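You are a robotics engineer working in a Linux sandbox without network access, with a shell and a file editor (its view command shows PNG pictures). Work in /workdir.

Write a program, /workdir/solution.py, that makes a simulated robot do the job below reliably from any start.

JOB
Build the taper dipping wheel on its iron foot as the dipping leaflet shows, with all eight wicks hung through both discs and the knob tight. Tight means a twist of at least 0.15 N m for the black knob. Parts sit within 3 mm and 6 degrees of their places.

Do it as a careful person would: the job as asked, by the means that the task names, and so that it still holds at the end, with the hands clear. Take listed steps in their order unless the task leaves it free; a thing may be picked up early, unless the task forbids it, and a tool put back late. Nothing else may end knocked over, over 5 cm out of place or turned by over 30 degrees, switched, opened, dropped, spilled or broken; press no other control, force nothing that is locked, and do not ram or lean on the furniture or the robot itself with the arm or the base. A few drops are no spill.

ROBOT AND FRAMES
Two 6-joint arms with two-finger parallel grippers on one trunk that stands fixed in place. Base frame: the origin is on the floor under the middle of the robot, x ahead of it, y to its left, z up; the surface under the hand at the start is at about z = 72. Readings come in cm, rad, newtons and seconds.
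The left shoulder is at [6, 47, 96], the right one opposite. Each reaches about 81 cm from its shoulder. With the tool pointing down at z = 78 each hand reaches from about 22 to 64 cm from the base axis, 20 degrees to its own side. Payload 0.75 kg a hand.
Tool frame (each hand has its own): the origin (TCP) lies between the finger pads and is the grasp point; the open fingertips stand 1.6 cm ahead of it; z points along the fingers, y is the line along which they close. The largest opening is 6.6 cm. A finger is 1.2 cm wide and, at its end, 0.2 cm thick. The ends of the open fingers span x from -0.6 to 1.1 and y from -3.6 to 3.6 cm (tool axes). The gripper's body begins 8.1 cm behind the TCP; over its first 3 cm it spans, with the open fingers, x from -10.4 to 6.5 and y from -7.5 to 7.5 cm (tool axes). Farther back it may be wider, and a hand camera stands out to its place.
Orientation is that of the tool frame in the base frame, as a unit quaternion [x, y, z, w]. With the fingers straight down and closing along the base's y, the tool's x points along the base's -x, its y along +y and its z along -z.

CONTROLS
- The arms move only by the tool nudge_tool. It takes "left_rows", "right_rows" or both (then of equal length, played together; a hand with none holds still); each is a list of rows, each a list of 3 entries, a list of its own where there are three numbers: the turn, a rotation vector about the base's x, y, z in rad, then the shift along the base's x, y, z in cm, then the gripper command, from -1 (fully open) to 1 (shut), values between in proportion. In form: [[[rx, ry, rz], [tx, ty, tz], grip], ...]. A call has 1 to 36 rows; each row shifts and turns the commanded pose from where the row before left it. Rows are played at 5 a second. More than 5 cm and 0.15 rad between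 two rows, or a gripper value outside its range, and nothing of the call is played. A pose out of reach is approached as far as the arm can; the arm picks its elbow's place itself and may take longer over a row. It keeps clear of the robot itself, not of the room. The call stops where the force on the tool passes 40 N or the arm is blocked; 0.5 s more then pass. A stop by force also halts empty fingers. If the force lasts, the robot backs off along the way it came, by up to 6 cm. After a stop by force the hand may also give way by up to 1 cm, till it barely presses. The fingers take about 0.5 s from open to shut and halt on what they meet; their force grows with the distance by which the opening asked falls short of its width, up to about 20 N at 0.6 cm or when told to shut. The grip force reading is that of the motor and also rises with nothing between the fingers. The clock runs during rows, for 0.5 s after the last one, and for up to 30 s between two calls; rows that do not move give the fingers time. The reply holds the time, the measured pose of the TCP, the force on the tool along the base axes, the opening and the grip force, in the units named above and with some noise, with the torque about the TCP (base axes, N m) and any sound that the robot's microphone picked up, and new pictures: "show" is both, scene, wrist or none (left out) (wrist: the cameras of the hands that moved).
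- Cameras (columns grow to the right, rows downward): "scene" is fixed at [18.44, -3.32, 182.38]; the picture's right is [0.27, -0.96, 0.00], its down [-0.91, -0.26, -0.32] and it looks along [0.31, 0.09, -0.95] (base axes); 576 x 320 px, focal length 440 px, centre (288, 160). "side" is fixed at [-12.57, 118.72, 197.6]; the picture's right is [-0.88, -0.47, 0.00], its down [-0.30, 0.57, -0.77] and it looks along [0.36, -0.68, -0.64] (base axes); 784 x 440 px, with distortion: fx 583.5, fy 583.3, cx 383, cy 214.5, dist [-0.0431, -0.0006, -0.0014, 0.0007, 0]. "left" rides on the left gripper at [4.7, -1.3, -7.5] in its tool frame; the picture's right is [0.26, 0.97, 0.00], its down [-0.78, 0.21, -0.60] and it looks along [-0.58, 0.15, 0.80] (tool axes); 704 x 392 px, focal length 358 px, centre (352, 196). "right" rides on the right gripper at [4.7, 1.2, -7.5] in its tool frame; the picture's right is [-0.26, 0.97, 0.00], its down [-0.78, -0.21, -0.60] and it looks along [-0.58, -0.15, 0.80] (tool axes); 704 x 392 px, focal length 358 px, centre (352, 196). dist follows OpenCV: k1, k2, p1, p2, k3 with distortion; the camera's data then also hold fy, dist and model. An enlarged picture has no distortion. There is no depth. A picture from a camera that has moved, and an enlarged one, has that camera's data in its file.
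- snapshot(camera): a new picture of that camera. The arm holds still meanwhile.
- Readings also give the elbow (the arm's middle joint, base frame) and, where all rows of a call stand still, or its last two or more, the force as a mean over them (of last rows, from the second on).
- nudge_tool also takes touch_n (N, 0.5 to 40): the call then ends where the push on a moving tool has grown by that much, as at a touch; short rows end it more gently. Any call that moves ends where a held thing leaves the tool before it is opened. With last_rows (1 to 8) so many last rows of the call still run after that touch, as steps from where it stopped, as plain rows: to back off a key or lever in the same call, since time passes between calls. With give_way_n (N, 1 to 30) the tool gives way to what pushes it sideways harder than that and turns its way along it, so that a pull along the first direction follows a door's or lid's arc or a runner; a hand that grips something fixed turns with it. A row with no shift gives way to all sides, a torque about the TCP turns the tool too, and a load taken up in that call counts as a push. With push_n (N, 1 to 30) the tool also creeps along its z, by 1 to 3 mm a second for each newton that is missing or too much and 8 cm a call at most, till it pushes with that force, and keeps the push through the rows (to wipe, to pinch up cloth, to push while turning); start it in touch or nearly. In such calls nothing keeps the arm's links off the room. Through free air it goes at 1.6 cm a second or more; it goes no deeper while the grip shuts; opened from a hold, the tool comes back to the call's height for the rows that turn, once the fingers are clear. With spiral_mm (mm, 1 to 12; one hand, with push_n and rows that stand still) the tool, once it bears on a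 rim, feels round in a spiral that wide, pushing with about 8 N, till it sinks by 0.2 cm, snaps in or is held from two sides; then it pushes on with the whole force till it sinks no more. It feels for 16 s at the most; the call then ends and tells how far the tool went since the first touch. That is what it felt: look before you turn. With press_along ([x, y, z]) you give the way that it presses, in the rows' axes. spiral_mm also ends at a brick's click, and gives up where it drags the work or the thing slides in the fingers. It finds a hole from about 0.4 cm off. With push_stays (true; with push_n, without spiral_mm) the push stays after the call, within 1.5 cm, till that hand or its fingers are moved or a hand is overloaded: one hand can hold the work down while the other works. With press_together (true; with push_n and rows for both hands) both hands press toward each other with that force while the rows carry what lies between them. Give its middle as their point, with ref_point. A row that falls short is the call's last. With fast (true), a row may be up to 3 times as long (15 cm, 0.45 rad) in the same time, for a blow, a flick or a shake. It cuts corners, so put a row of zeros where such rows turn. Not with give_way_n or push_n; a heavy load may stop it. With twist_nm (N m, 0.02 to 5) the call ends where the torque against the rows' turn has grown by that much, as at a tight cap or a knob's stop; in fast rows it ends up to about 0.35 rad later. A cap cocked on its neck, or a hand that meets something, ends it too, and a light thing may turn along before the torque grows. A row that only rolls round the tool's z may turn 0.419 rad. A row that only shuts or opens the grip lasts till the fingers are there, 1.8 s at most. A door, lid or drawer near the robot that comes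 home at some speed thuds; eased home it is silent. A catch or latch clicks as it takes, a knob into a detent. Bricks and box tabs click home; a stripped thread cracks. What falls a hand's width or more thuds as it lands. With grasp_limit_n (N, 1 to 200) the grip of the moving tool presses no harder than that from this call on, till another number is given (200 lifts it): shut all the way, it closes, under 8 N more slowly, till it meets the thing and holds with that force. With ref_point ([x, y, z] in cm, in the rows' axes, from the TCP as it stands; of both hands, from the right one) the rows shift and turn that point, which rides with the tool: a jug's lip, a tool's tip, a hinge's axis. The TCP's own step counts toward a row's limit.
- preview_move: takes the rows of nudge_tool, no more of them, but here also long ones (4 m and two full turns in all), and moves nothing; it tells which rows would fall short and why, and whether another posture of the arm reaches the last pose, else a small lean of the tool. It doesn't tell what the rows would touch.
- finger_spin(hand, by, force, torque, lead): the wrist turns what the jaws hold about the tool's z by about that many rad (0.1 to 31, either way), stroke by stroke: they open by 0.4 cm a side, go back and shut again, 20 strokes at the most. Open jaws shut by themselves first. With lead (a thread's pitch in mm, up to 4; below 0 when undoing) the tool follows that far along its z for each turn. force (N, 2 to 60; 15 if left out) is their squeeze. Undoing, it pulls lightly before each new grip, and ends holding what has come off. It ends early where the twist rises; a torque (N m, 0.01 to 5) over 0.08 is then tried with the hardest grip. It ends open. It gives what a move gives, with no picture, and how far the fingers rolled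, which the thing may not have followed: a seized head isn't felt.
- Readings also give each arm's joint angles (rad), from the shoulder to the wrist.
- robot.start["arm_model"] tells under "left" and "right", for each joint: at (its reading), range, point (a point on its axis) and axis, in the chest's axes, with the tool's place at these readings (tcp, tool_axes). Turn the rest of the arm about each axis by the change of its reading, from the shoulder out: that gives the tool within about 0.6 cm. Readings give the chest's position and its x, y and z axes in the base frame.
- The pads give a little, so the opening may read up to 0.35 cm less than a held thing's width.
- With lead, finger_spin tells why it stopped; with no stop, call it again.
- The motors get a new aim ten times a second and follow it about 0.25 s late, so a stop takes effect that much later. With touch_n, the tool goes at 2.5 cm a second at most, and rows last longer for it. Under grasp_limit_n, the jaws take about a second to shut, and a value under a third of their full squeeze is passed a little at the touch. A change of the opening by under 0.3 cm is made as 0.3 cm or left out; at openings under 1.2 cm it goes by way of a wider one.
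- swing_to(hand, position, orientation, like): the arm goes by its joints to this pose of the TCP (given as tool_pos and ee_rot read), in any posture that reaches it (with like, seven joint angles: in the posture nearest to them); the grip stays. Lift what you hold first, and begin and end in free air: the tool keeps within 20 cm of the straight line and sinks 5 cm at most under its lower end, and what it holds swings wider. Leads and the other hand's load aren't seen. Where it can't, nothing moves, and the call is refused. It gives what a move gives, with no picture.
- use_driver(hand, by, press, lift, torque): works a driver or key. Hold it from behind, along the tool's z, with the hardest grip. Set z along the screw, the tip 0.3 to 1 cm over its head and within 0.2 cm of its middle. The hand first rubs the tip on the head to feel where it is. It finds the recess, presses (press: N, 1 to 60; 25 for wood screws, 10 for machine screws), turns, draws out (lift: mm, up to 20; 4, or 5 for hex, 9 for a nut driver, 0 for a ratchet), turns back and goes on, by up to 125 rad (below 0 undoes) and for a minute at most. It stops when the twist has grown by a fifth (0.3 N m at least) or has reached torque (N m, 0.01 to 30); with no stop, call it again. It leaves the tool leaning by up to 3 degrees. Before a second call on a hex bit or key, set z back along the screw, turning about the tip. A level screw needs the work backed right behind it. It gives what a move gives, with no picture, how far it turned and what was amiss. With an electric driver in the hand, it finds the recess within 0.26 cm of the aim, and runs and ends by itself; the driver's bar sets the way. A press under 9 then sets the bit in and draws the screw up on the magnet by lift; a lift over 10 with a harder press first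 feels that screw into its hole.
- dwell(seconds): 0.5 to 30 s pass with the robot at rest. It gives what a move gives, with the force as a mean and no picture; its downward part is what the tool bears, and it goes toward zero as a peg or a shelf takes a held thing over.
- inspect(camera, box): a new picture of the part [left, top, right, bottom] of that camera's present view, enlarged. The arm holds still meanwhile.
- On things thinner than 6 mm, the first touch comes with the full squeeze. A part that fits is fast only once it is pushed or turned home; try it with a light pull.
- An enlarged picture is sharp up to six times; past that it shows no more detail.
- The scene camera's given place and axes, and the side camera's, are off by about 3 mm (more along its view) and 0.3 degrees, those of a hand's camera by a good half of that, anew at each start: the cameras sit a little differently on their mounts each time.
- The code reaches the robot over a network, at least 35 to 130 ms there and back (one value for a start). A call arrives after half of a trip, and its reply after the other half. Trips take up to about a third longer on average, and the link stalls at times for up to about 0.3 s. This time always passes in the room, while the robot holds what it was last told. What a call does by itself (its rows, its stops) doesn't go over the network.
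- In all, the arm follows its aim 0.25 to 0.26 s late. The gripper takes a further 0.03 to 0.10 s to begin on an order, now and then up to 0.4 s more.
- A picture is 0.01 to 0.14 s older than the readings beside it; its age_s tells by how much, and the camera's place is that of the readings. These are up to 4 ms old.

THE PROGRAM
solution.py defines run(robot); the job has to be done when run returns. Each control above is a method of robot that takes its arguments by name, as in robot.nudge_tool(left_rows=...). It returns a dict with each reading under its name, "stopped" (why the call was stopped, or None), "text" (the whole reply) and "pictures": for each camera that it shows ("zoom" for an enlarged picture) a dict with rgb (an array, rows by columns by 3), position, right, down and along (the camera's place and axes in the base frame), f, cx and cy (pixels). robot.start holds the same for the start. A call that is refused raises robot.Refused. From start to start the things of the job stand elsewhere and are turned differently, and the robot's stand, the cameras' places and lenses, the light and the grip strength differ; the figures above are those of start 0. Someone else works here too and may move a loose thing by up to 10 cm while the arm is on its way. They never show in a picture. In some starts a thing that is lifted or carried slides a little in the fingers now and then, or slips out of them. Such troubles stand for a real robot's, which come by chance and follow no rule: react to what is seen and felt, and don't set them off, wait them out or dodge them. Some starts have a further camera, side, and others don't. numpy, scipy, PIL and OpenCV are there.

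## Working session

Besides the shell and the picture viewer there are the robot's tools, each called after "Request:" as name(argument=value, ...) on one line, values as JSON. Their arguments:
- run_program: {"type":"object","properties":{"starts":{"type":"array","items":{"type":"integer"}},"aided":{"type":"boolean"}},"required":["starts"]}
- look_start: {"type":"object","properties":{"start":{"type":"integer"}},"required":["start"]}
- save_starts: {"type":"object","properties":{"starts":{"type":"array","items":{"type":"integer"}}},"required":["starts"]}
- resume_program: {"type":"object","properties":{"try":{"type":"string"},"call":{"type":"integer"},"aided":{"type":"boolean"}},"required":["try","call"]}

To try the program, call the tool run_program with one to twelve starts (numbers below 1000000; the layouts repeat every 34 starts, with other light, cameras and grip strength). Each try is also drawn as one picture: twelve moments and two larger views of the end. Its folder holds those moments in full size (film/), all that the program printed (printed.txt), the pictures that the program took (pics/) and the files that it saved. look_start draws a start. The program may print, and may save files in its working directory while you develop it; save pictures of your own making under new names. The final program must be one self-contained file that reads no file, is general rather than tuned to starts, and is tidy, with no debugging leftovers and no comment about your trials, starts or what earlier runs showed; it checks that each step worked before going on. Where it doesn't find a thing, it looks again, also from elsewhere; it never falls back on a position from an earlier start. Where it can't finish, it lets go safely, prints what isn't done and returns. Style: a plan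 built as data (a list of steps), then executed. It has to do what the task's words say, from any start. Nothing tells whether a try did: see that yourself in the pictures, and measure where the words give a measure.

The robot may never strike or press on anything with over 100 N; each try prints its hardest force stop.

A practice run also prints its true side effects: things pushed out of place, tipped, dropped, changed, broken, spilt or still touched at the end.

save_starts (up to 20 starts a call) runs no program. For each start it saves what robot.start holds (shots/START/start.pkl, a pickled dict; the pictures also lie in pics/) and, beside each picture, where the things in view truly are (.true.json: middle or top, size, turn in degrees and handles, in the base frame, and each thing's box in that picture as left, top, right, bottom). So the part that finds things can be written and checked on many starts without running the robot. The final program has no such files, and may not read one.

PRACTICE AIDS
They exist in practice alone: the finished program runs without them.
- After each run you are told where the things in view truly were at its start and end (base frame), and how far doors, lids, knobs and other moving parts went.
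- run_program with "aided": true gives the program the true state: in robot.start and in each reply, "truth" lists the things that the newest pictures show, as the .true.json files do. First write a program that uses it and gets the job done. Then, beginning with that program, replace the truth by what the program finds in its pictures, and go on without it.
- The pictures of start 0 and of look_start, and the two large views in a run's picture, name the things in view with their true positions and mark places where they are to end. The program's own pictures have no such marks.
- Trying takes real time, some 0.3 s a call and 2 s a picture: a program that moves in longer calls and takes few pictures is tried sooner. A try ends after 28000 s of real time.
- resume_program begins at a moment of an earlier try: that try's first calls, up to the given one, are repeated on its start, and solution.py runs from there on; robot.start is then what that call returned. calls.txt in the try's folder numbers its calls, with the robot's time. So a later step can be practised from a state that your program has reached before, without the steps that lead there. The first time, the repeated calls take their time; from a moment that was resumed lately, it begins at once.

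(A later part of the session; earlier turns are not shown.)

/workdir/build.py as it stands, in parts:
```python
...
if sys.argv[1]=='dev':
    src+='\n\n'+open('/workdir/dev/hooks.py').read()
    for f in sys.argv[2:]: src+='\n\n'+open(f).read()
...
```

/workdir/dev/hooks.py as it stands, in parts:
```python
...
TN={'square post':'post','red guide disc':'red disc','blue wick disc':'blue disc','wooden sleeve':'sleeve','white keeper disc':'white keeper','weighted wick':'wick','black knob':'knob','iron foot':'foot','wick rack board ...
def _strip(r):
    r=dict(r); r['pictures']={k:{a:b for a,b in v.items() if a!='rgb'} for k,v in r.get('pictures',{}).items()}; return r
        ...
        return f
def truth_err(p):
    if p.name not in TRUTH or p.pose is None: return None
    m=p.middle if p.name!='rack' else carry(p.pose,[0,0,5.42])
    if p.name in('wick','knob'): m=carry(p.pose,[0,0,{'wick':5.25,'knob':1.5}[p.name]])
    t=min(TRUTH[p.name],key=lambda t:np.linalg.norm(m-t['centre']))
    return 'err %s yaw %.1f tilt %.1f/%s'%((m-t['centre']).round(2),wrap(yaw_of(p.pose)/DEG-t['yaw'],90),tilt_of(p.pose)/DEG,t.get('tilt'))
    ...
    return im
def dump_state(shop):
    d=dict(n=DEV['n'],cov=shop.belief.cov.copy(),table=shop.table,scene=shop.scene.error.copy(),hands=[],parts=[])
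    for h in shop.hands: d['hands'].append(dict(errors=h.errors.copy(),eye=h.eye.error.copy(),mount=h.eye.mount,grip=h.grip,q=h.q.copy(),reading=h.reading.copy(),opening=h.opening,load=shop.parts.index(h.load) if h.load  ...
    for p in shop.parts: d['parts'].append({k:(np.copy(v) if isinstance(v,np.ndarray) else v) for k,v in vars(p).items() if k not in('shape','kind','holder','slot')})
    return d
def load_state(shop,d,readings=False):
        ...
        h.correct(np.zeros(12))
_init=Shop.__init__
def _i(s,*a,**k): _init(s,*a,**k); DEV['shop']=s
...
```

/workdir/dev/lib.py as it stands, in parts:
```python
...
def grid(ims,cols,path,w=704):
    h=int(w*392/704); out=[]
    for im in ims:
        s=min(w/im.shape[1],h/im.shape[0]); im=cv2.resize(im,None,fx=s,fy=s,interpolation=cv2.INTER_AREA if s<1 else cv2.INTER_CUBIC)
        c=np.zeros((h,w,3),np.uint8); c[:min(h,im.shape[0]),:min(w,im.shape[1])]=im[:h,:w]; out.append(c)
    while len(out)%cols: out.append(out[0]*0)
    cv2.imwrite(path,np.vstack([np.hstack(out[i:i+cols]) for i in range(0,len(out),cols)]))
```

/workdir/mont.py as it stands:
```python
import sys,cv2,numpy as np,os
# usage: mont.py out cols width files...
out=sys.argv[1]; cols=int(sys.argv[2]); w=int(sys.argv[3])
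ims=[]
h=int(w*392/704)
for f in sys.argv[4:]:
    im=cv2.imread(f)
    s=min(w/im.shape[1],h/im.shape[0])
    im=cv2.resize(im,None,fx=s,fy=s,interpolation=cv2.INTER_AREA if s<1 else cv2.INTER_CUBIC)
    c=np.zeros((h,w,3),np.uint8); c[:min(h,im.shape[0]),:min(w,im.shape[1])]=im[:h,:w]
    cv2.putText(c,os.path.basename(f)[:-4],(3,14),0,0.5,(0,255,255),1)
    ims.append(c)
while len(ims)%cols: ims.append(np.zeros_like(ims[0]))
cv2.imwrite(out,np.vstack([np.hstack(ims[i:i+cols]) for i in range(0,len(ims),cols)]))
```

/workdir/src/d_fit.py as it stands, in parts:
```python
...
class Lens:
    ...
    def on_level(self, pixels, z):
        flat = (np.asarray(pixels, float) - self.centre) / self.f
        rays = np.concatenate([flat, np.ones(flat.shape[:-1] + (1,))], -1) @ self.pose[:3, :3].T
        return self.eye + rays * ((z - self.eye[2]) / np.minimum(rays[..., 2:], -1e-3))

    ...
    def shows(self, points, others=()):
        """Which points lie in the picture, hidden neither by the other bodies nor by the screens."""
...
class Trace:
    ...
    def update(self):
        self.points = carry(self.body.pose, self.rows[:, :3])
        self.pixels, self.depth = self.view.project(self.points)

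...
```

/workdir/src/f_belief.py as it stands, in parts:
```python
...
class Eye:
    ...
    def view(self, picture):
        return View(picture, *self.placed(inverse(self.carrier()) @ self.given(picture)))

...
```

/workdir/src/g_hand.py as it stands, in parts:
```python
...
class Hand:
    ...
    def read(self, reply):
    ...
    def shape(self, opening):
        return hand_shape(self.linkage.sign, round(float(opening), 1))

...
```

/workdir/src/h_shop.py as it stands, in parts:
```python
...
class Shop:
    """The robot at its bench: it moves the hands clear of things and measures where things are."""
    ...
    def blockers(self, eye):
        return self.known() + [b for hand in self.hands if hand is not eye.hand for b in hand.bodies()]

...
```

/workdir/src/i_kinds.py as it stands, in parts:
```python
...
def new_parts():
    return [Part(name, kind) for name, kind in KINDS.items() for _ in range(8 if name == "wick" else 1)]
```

View /tmp/m.png

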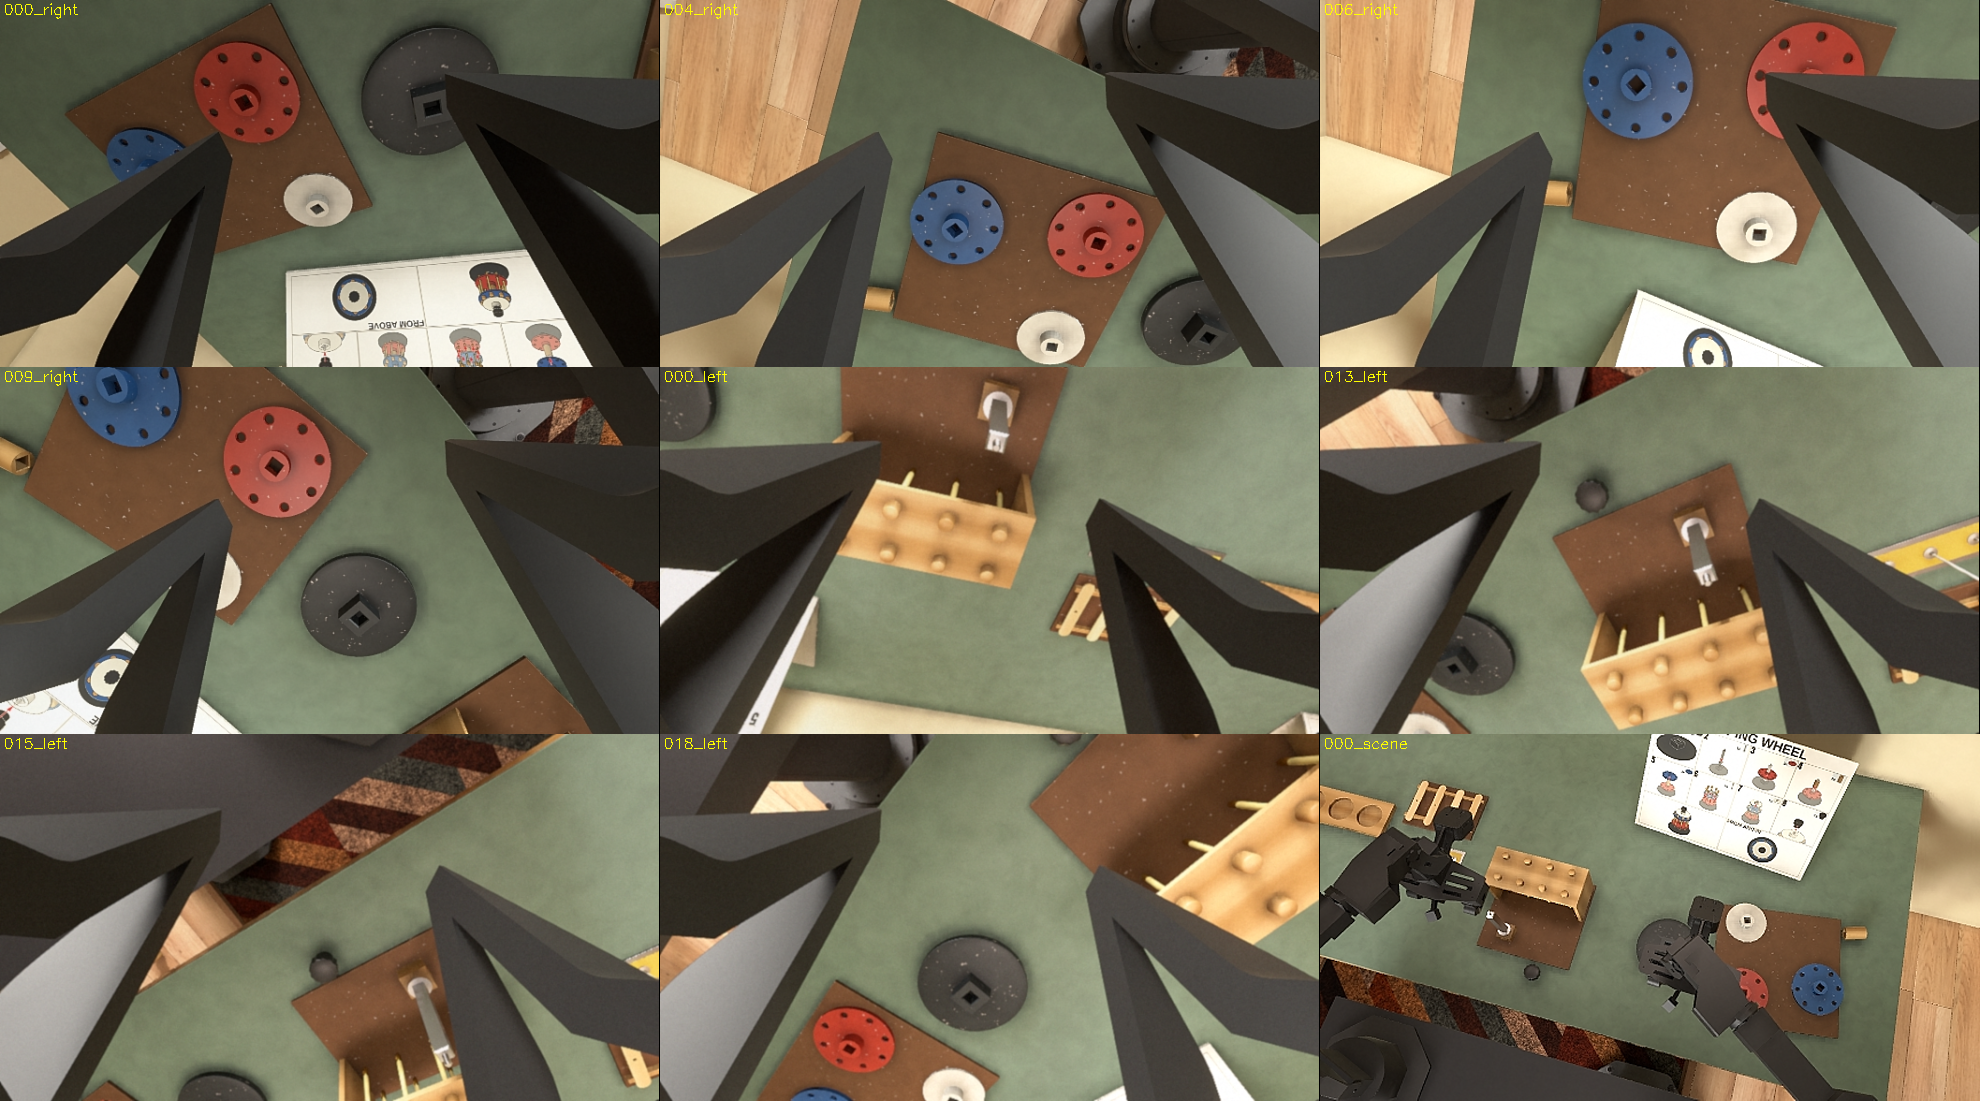

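```bash
cd /workdir && f=""; for s in 3 4 7 12; do R=($(ls runs/008_start$s/pics/*_right.png)); L=($(ls runs/008_start$s/pics/*_left.png)); f="$f ${R[1]} ${R[2]} ${L[1]} ${L[2]}"; done; python3 mont.py /tmp/m.png 4 500 $f; f=""; for s in 5 9 13 15; do R=($(ls runs/008_start$s/pics/*_right.png)); L=($(ls runs/008_start$s/pics/*_left.png)); f="$f ${R[1]} ${R[2]} ${L[1]} ${L[2]}"; done; python3 mont.py /tmp/m2.png 4 500 $f
```

```text
(no output)
```

View /tmp/m.png

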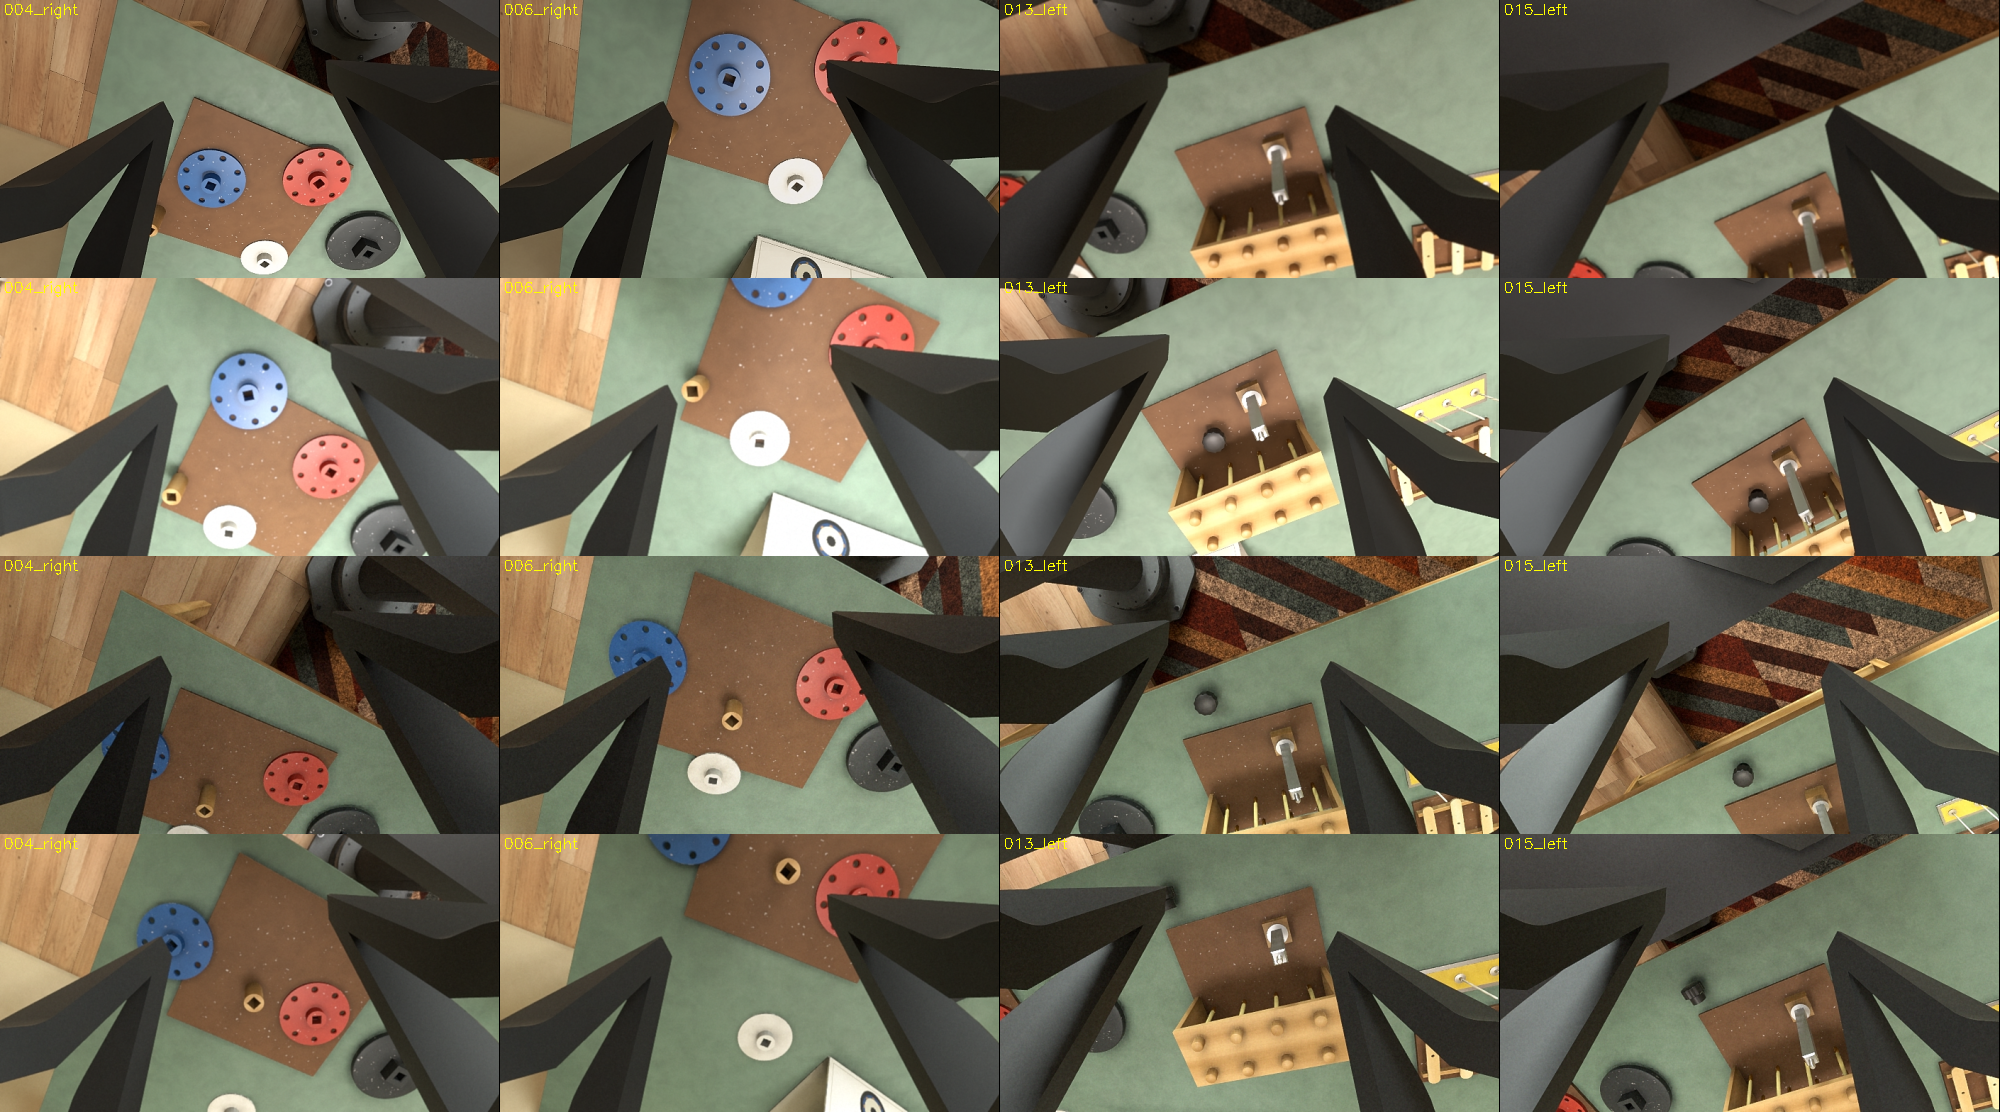

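View /tmp/m2.png

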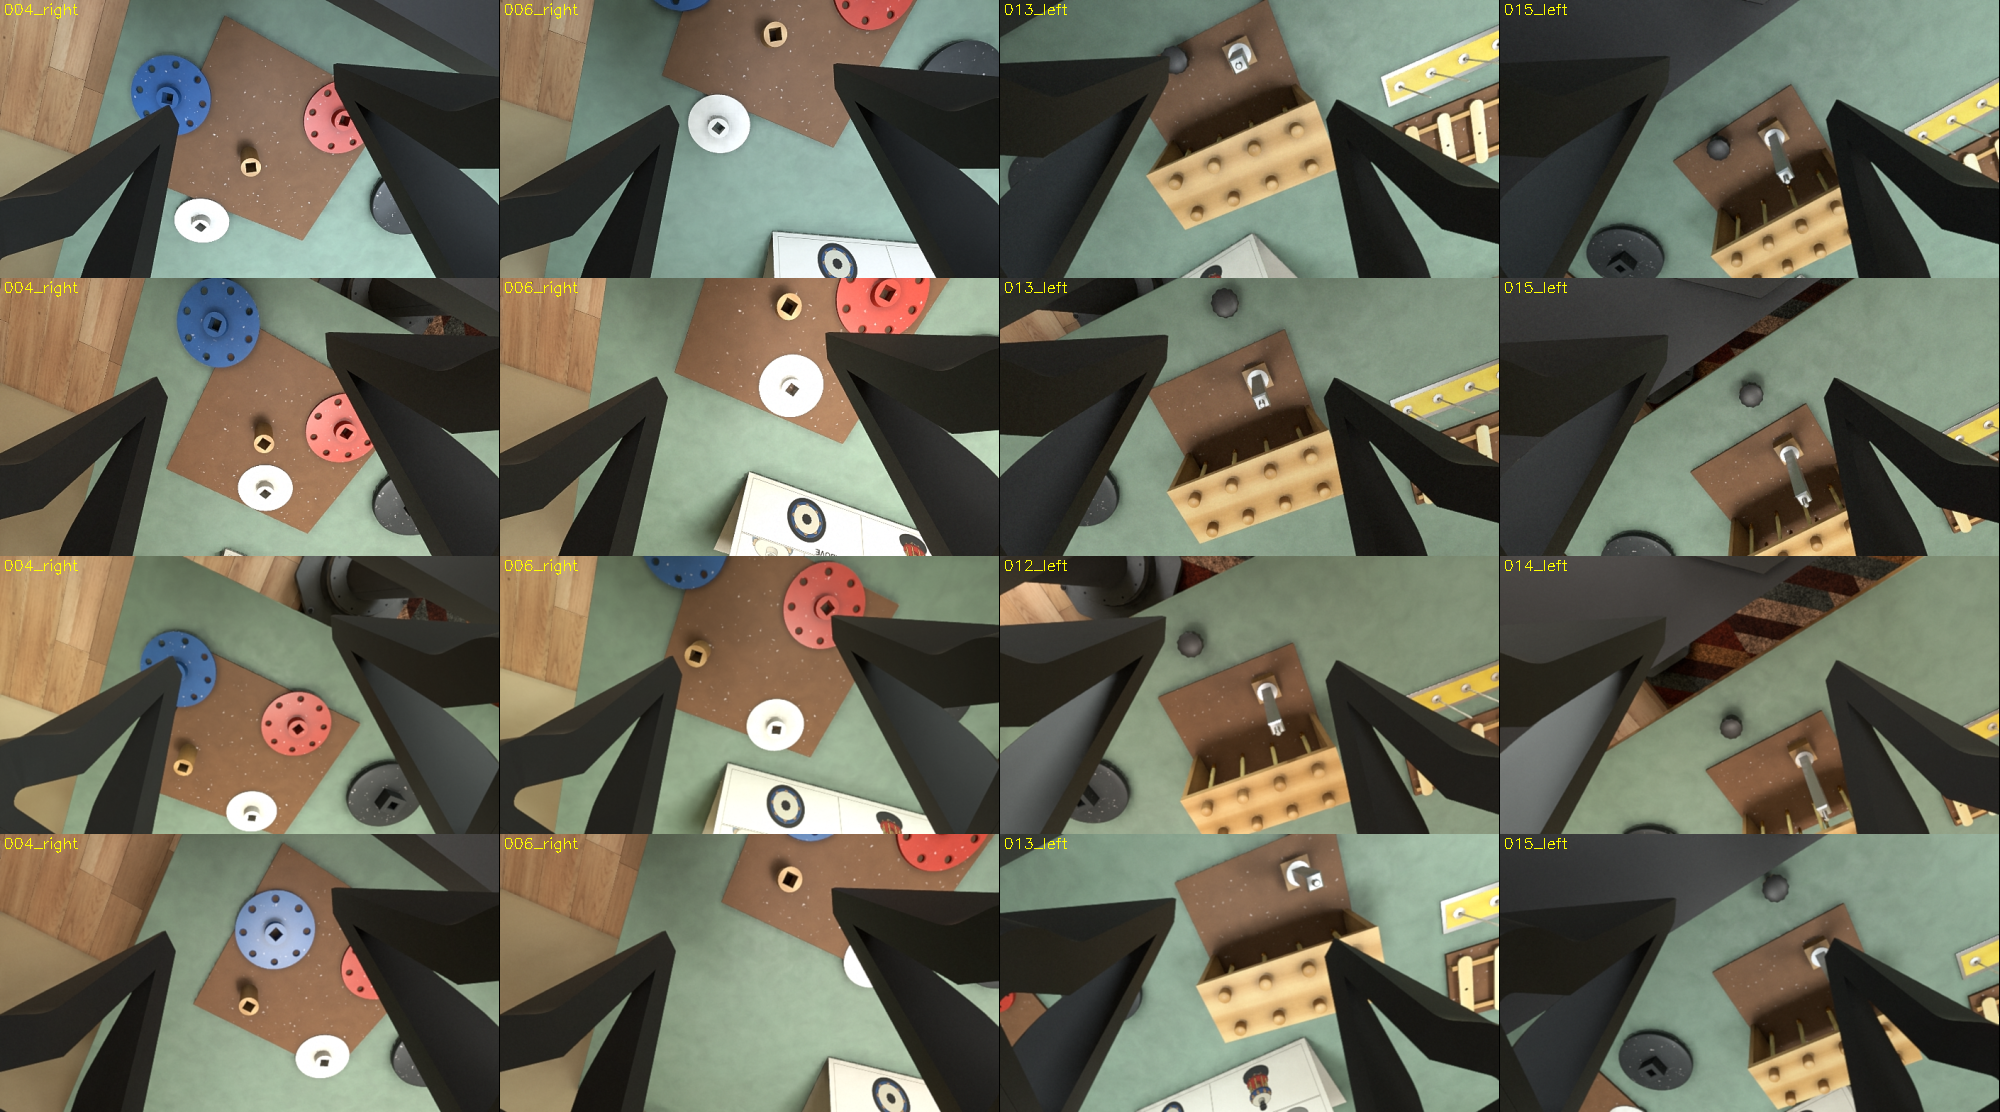

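```bash
cd /workdir && cat > /tmp/col.py <<'EOF'
exec(open('/workdir/dev/lib.py').read())
def tones(rgb):
    logs=np.log(rgb+8)
    t=np.dstack([logs[...,0]-logs[...,1],logs[...,2]-logs[...,1],np.log(rgb.mean(2)+8)])
    green=(t[...,0]<-0.06)&(t[...,1]<-0.03)&(t[...,2]>3.9)
    return t,np.median(t[green],0),green.mean()
import matplotlib; matplotlib.use('Agg'); import matplotlib.pyplot as plt
pts=[];cols=[];ref=[]
rng=np.random.default_rng(0)
for f in sorted(glob.glob('runs/008_start*/pics/0*_right.png')+glob.glob('runs/008_start*/pics/0*_left.png')):
    rgb=cv2.GaussianBlur(cv2.imread(f)[...,::-1].astype(np.float32),(0,0),1.2)
    t,m,s=tones(rgb); ref.append(np.r_[m,s])
    i=rng.integers(0,392,1500),rng.integers(0,704,1500)
    pts.append(t[i]-m); cols.append(rgb[i]/255)
ref=np.array(ref); print(ref.mean(0),ref.std(0),ref.min(0),ref.max(0))
P=np.vstack(pts);C=np.clip(np.vstack(cols),0,1)
fig,a=plt.subplots(1,2,figsize=(19,9))
a[0].scatter(P[:,0],P[:,1],c=C,s=2); a[1].scatter(P[:,0]-P[:,1],P[:,2],c=C,s=2)
for x in a: x.grid(); x.set_facecolor('#ccf')
plt.tight_layout(); plt.savefig('/tmp/m.png')
EOF
python3 /tmp/col.py
```

```text
Traceback (most recent call last):
  File "/tmp/col.py", line 7, in <module>
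    import matplotlib; matplotlib.use('Agg'); import matplotlib.pyplot as plt
    ^^^^^^^^^^^^^^^^^
ModuleNotFoundError: No module named 'matplotlib'
```

View /tmp/m.png

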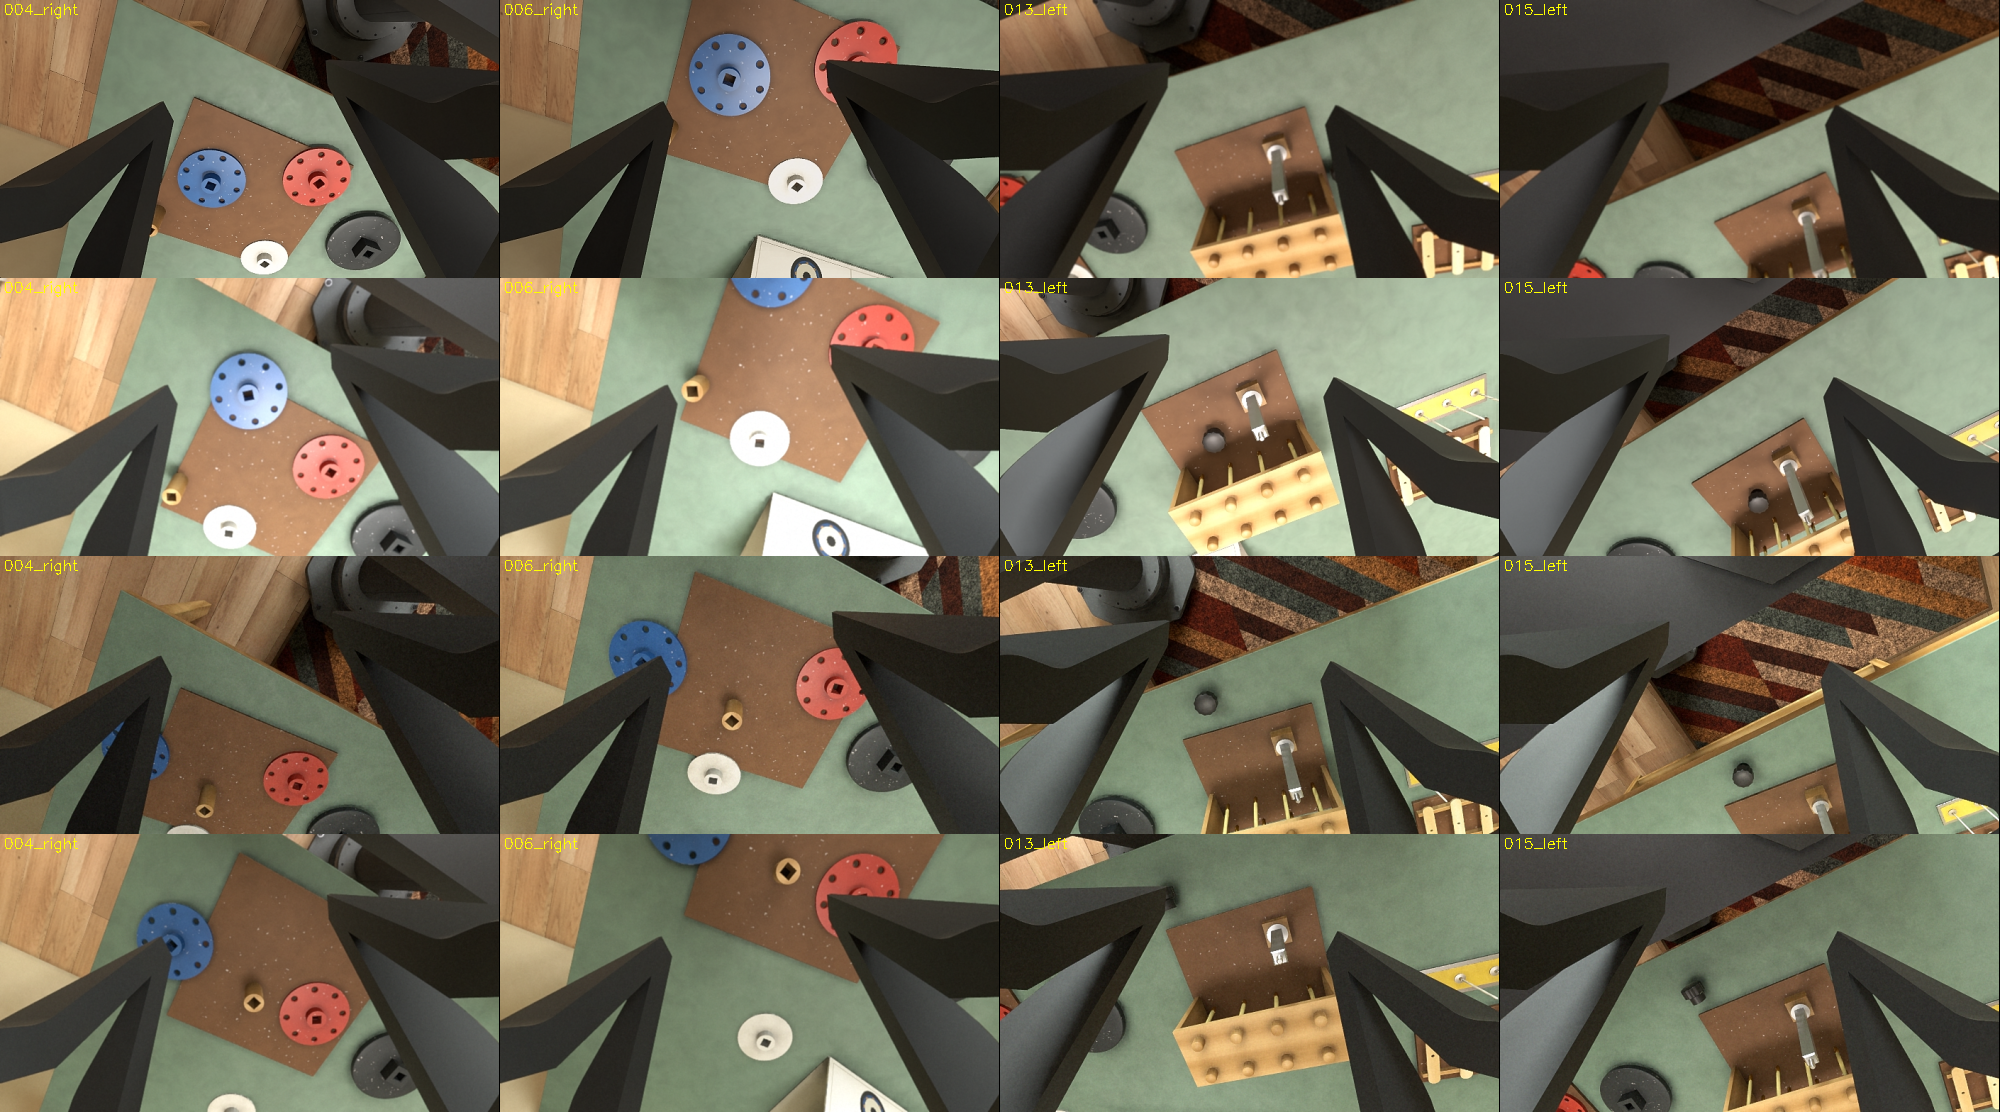

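```bash
cd /workdir && cat >> dev/lib.py <<'EOF'
def scatter(x,y,c=None,lim=None,size=(600,700),step=None,r=1):
    x,y=np.asarray(x),np.asarray(y); lim=lim or (x.min(),x.max(),y.min(),y.max()); im=np.full(size+(3,),(255,200,200),np.uint8)
    X=lambda v:((np.asarray(v)-lim[0])/(lim[1]-lim[0])*size[1]).astype(int); Y=lambda v:((lim[3]-np.asarray(v))/(lim[3]-lim[2])*size[0]).astype(int)
    for i,(a,b) in enumerate(zip(X(x),Y(y))): cv2.circle(im,(int(a),int(b)),r,(0,0,0) if c is None else tuple(float(v) for v in c[i][::-1]),-1)
    if step:
        for v in np.arange(np.ceil(lim[0]/step[0]),lim[1]/step[0])*step[0]: im[::4,min(X(v),size[1]-1)]=0; cv2.putText(im,'%.3g'%v,(int(X(v)),size[0]-3),0,.4,(0,0,0))
        for v in np.arange(np.ceil(lim[2]/step[1]),lim[3]/step[1])*step[1]: im[min(Y(v),size[0]-1),::4]=0; cv2.putText(im,'%.3g'%v,(2,int(Y(v))),0,.4,(0,0,0))
    return im
EOF
sed -i '/matplotlib/d;/^fig,a/,$d' /tmp/col.py; cat >> /tmp/col.py <<'EOF'
cv2.imwrite('/tmp/m.png',np.hstack([scatter(P[:,0],P[:,1],C*255,(-.8,1.6,-.8,1.2),step=(.2,.2)),scatter(P[:,0],P[:,2],C*255,(-.8,1.6,-2.2,1.2),step=(.2,.2))]))
EOF
python3 /tmp/col.py
```

```text
[-0.105 -0.173  4.969  0.291] [0.031 0.046 0.129 0.121] [-0.183 -0.273  4.511  0.   ] [-0.061 -0.061  5.274  0.474]
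```

View /tmp/m.png

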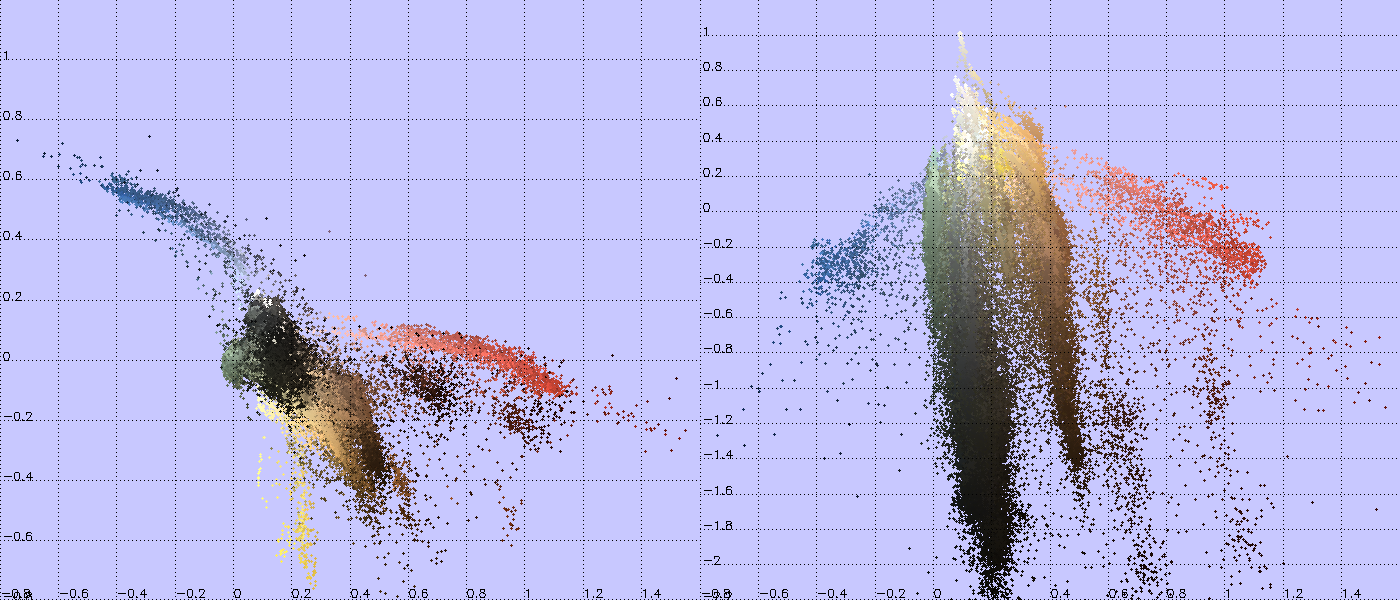

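```bash
cd /workdir && ls runs/006_start8/pics | head -12; cat runs/008_start0/calls.txt | head -12; cat runs/006_start8/pics/$(ls runs/006_start8/pics | grep zoom | head -1); cat > dev/replay.py <<'EOF'
exec(open('/workdir/dev/lib.py').read())
import json,re
_h=open('/workdir/dev/hooks.py').read()
exec(_h[_h.index('def dump_state'):_h.index('_init=Shop')]); exec(_h[_h.index('TN='):_h.index('def _strip')])
exec(_h[_h.index('def truth_err'):_h.index('def dump_state')]); TRUTH={}; DEV=dict(n=0)
def load(run):
    d='/workdir/runs/'+run; log=pickle.load(open(d+'/log.pkl','rb'))
    files=sorted((f for f in os.listdir(d+'/pics') if f.endswith('.png') and not f.startswith('000_')),key=lambda f:int(f.split('_')[0]))
    for k,p in log['start']['pictures'].items(): p['file']=d+'/pics/000_%s.png'%k
    i=0
    for c in log['calls']:
        for k,p in c[2]['pictures'].items():
            p['file']=d+'/pics/'+files[i]; i+=1
    TRUTH.clear()
    for t in log['start'].get('truth') or []:
        if t['name'] in TN: TRUTH.setdefault(TN[t['name']],[]).append(t)
    return log
def pic(p): return dict(p,rgb=cv2.imread(p['file'])[...,::-1].copy())
class Fake:
    def __init__(s,log): s.start=dict(log['start'],pictures={k:dict(p,rgb=np.zeros((320,576,3) if k=='scene' else (392,704,3))) for k,p in log['start']['pictures'].items()})
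def at(log,note,shop=None):
    """shop in the note's state, eye, view"""
    if shop is None: shop=Shop(Fake(log),new_parts()); load_state(shop,note['state'],True)
    else:
        for h in shop.hands: h.read(log['calls'][note['n']-1][2])
    eye=dict(left=shop.left.eye,right=shop.right.eye,scene=shop.scene)[note['eye']] if 'eye' in note else None
    ps=log['calls'][note['n']-1][2]['pictures']
    return shop,eye,(eye.view(pic(list(ps.values())[0])) if ps and eye else None)
EOF
cat > /tmp/col.py <<'EOF'
exec(open('/workdir/dev/replay.py').read())
PAINTS = {
    "red": lambda r, b, light: (r > 0.33) & (b + 0.3 * r > 0.15) & (light > -0.8),
    "blue": lambda r, b, light: (b - r > 0.2) & (b > 0.22),
    "white": lambda r, b, light: (light > 0.15) & (b + r > 0.14) & (abs(b - r) < 0.2) & (b>0),
    "dark": lambda r, b, light: (light < 0.0) & (b + r > 0.14) & (abs(b - r) < 0.2) & (b>0),
    "wood": lambda r, b, light: (r > 0.1) & (b < -0.08) & (b + 0.8 * r < 0.08) & (light>-0.9),
}
COL=dict(red=(0,0,255),blue=(255,0,0),white=(255,255,255),dark=(255,0,255),wood=(0,200,255))
ims=[]
for s,k in ((0,0),(0,3),(3,1),(4,0),(4,3),(13,0),(13,1),(13,3),(15,0),(15,4),(7,0),(7,3),(12,4),(5,3),(9,0),(11,3)):
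    log=load('008_start%d'%s); shop,eye,view=at(log,log['notes'][k])
    rgb=cv2.resize(view.rgb,None,fx=.5,fy=.5,interpolation=cv2.INTER_AREA)
    px=np.dstack(np.meshgrid(np.arange(rgb.shape[1]),np.arange(rgb.shape[0])))*2+.5
    g=view.on_level(px,73).reshape(-1,3)
    free=(view.shows(g,shop.blockers(eye))&(g[:,0]>16)&(g[:,0]<90)&(g[:,1]>-62)&(g[:,1]<62)).reshape(rgb.shape[:2])
    logs=np.log(rgb+8); t=np.dstack([logs[...,0]-logs[...,1],logs[...,2]-logs[...,1],np.log(rgb.mean(2)+8)])
    T=t[free]; gr=T[:,:2].max(1); ref=np.median(T[gr<np.percentile(gr,25)],0); print(s,k,ref)
    t-=ref; im=(rgb[...,::-1]*.6).astype(np.uint8); im[~free]//=3
    for n,f in PAINTS.items(): im[f(*t.transpose(2,0,1))&free]=COL[n]
    ims.append(im)
grid(ims,4,'/tmp/m.png',440)
EOF
python3 /tmp/col.py
```

```text
000_left.json
000_left.png
000_right.json
000_right.png
000_scene.json
000_scene.png
000_side.json
000_side.png
002_right.json
002_right.png
004_zoom.json
004_zoom.png
1 2.3 s nudge_tool
2 5.5 s nudge_tool
3 5.6 s snapshot
4 7.9 s nudge_tool
5 8.0 s snapshot
6 10.5 s nudge_tool
7 10.6 s snapshot
8 13.7 s nudge_tool
9 16.1 s nudge_tool
10 16.2 s snapshot
11 18.4 s nudge_tool
12 18.4 s snapshot
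{"position": [35.31, -25.55, 93.94], "right": [-0.327, 0.9449, 0.0108], "down": [0.9115, 0.3124, 0.2674], "along": [0.2492, 0.0973, -0.9635], "f": 867.5, "cx": 354.4, "cy": 55.7, "age_s": 0.022}0 0 [-0.079 -0.235  4.625]
0 3 [-0.053 -0.216  4.909]
3 1 [-0.108 -0.169  4.852]
4 0 [-0.112 -0.147  5.17 ]
4 3 [-0.09  -0.145  5.262]
13 0 [-0.125 -0.195  4.874]
13 1 [-0.127 -0.202  4.892]
13 3 [-0.097 -0.185  4.911]
15 0 [-0.116 -0.162  4.981]
15 4 [-0.149 -0.127  4.978]
7 0 [-0.114 -0.189  4.747]
7 3 [-0.128 -0.198  4.922]
12 4 [-0.118 -0.201  4.881]
5 3 [-0.177 -0.104  4.947]
9 0 [-0.126 -0.149  5.016]
11 3 [-0.04  -0.23   4.999]
```

View /tmp/m.png

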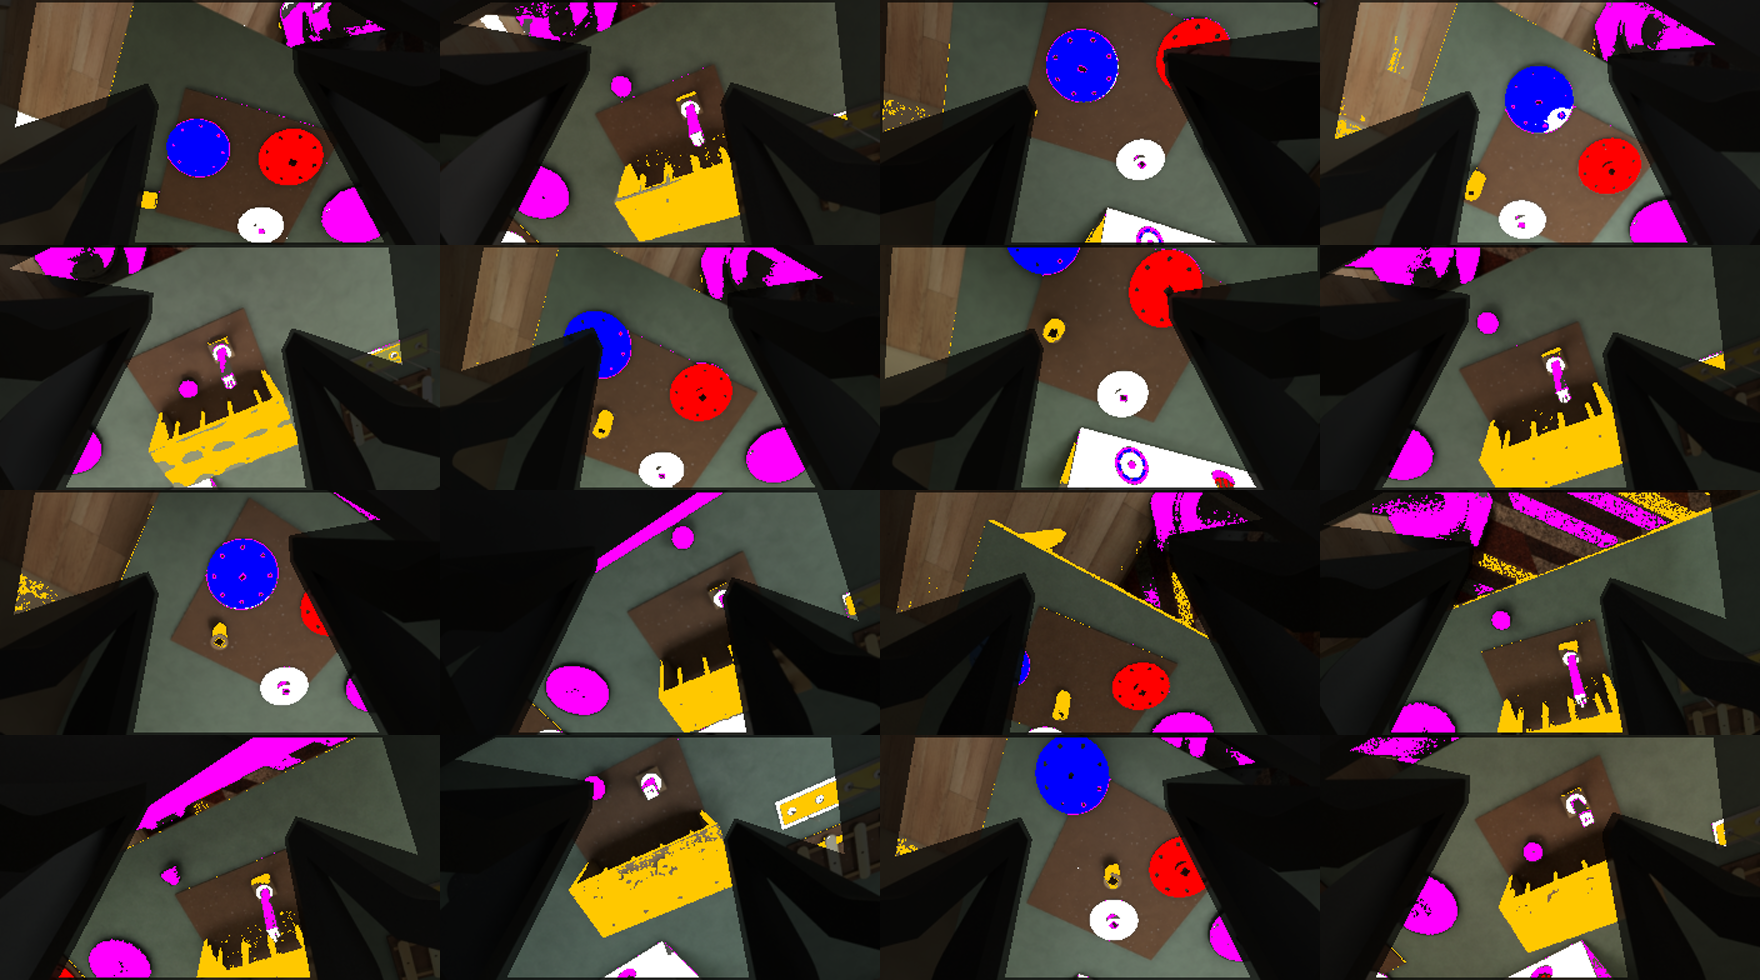

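```bash
cd /workdir && python3 - <<'EOF'
import json,glob,numpy as np,collections
np.set_printoptions(precision=1,suppress=True,linewidth=200)
names=collections.Counter()
for s in range(20):
    T={}
    for f in glob.glob(f'shots/{s}/pics/*.true.json'):
        d=json.load(open(f)); d=d if isinstance(d,list) else d.get('things',d)
        for t in d: T.setdefault(t['name'],t)
    names.update(T.keys())
    f=np.array(T['iron foot']['centre'])
    out=[str(s),str(f[:2])]
    for n,t in T.items():
        if 'leaf' in n or 'card' in n or n in('white keeper disc','black knob','wooden sleeve'): out.append('%s %s %s'%(n[:9],(np.array(t['centre'])-f)[:2],t.get('yaw')))
    print(' | '.join(out))
print(names)
for n,t in T.items(): print(n,{k:v for k,v in t.items() if k not in('box','name')})
EOF
```

```text
0 | [47.  0.] | wooden sl [ 14.6 -39.9] -164.0 | white kee [ 10.8 -15.8] -162.0 | black kno [-13.3  27.2] -94.0
1 | [47.  0.] | wooden sl [  4.5 -38.7] -17.0 | white kee [ 15.2 -25.7] 5.0 | black kno [-14.9  25.5] -84.0
2 | [47.  0.] | wooden sl [ -7.5 -28.5] -69.0 | white kee [ 16.5 -19.2] -24.0 | black kno [-16.2  22.8] 161.0
3 | [52.  0.] | wooden sl [  8.6 -37.8] -102.0 | white kee [ 11.2 -15.5] 164.0 | black kno [-1.1 42.9] 43.0
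4 | [47.  0.] | wooden sl [  7.  -37.5] 24.0 | white kee [ 11.6 -26.1] 108.0 | black kno [-2.5 27.7] 37.0
5 | [37.  0.] | wooden sl [  3.3 -29.2] -60.0 | white kee [ 17.5 -31.6] 160.0 | black kno [-8.9 28.2] 68.0
6 | [42.  5.] | wooden sl [  7.9 -37.8] 42.0 | white kee [ 17.5 -17.5] -105.0 | black kno [-4.  26.3] 127.0
7 | [57.  0.] | wooden sl [  2.4 -27.4] 70.0 | white kee [ 15.6 -25.4] -76.0 | black kno [-17.6  26.4] 93.0
8 | [47.  0.] | wooden sl [  6.9 -33. ] -97.0 | white kee [ 14.1 -23.2] 52.0 | black kno [-14.6  34. ] -167.0
9 | [42.  0.] | wooden sl [ -0.5 -28.7] 81.0 | white kee [  8.9 -23.8] -104.0 | black kno [-16.5  35.9] -23.0
10 | [47.  5.] | wooden sl [  3.5 -35. ] -38.0 | white kee [ 16.8 -30.2] 174.0 | black kno [-5.1 28.3] 147.0
11 | [42.  5.] | wooden sl [  7.  -37.9] 66.0 | white kee [ 13.5 -24. ] 120.0 | black kno [-2.3 25. ] 60.0
12 | [42.  0.] | wooden sl [ -1.  -28.4] 164.0 | white kee [ 23.5 -19.5] 180.0 | black kno [-14.6  22.1] 92.0
13 | [47.  0.] | wooden sl [  5.1 -35.8] 91.0 | white kee [ 12.7 -21. ] -76.0 | black kno [-15.5  28.8] 142.0
14 | [42.  0.] | wooden sl [  7.5 -37.1] 167.0 | white kee [ 11.  -27.5] -110.0 | black kno [-13.2  32.4] 112.0
15 | [37.  5.] | wooden sl [  6.  -33.3] -90.0 | white kee [ 10.3 -16. ] 117.0 | black kno [-16.5  34.4] -109.0
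16 | [52.  0.] | wooden sl [  5.1 -36.5] -86.0 | white kee [ 15.2 -29.5] 96.0 | black kno [-3.4 29.2] 63.0
17 | [42.  5.] | wooden sl [  8.7 -33.4] -16.0 | white kee [  6.  -22.1] 14.0 | black kno [-2.4 24.2] 107.0
18 | [42.  5.] | wooden sl [  8.8 -36.5] -118.0 | white kee [ 14.3 -17.9] 23.0 | black kno [-2.9 39.4] -2.0
19 | [37.  0.] | wooden sl [  6.8 -35.3] 115.0 | white kee [ 16.5 -10.8] -170.0 | black kno [-7.8 20.8] 0.0
Counter({'square post': 20, 'red guide disc': 20, 'blue wick disc': 20, 'wooden sleeve': 20, 'white keeper disc': 20, 'weighted wick': 20, 'black knob': 20, 'iron foot': 20, 'wick rack board': 18, 'sticky-footed wick': 2, 'wick plate': 1, 'drilled craft stick': 1, 'disc board': 1})
square post {'centre': [29.8, 35.1, 79.9], 'size': [2.8, 2.8, 14.5], 'yaw': -86.0, 'tilt': 0, 'foot_top_z': [72.6, 87.1]}
red guide disc {'centre': [32.0, -27.7, 73.6], 'size': [11.2, 11.2, 2.0], 'yaw': -93.0, 'tilt': 0, 'foot_top_z': [72.6, 74.6]}
blue wick disc {'centre': [30.4, -41.7, 73.5], 'size': [11.2, 11.2, 2.2], 'yaw': 87.0, 'tilt': 4, 'foot_top_z': [72.0, 75.1]}
wooden sleeve {'centre': [43.8, -35.3, 74.9], 'size': [2.8, 2.8, 4.6], 'yaw': 115.0, 'tilt': 0, 'foot_top_z': [72.6, 77.2]}
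white keeper disc {'centre': [53.5, -10.8, 73.2], 'size': [9.2, 9.2, 1.7], 'yaw': -170.0, 'tilt': 4, 'foot_top_z': [71.9, 74.5]}
weighted wick {'centre': [38.6, 38.3, 79.0], 'size': [1.5, 1.5, 10.5], 'yaw': 4.0, 'tilt': 0, 'foot_top_z': [73.8, 84.3]}
black knob {'centre': [29.2, 20.8, 74.1], 'size': [3.4, 3.4, 3.0], 'yaw': 0.0, 'tilt': 0, 'foot_top_z': [72.6, 75.6]}
iron foot {'centre': [37.0, 0.0, 73.7], 'size': [14.0, 14.0, 3.5], 'yaw': -90.0, 'tilt': 0, 'foot_top_z': [72.0, 75.5]}
sticky-footed wick {'centre': [45.0, 55.1, 75.7], 'size': [1.5, 1.5, 6.7], 'yaw': 0.0, 'tilt': 0, 'foot_top_z': [72.4, 79.1]}
```

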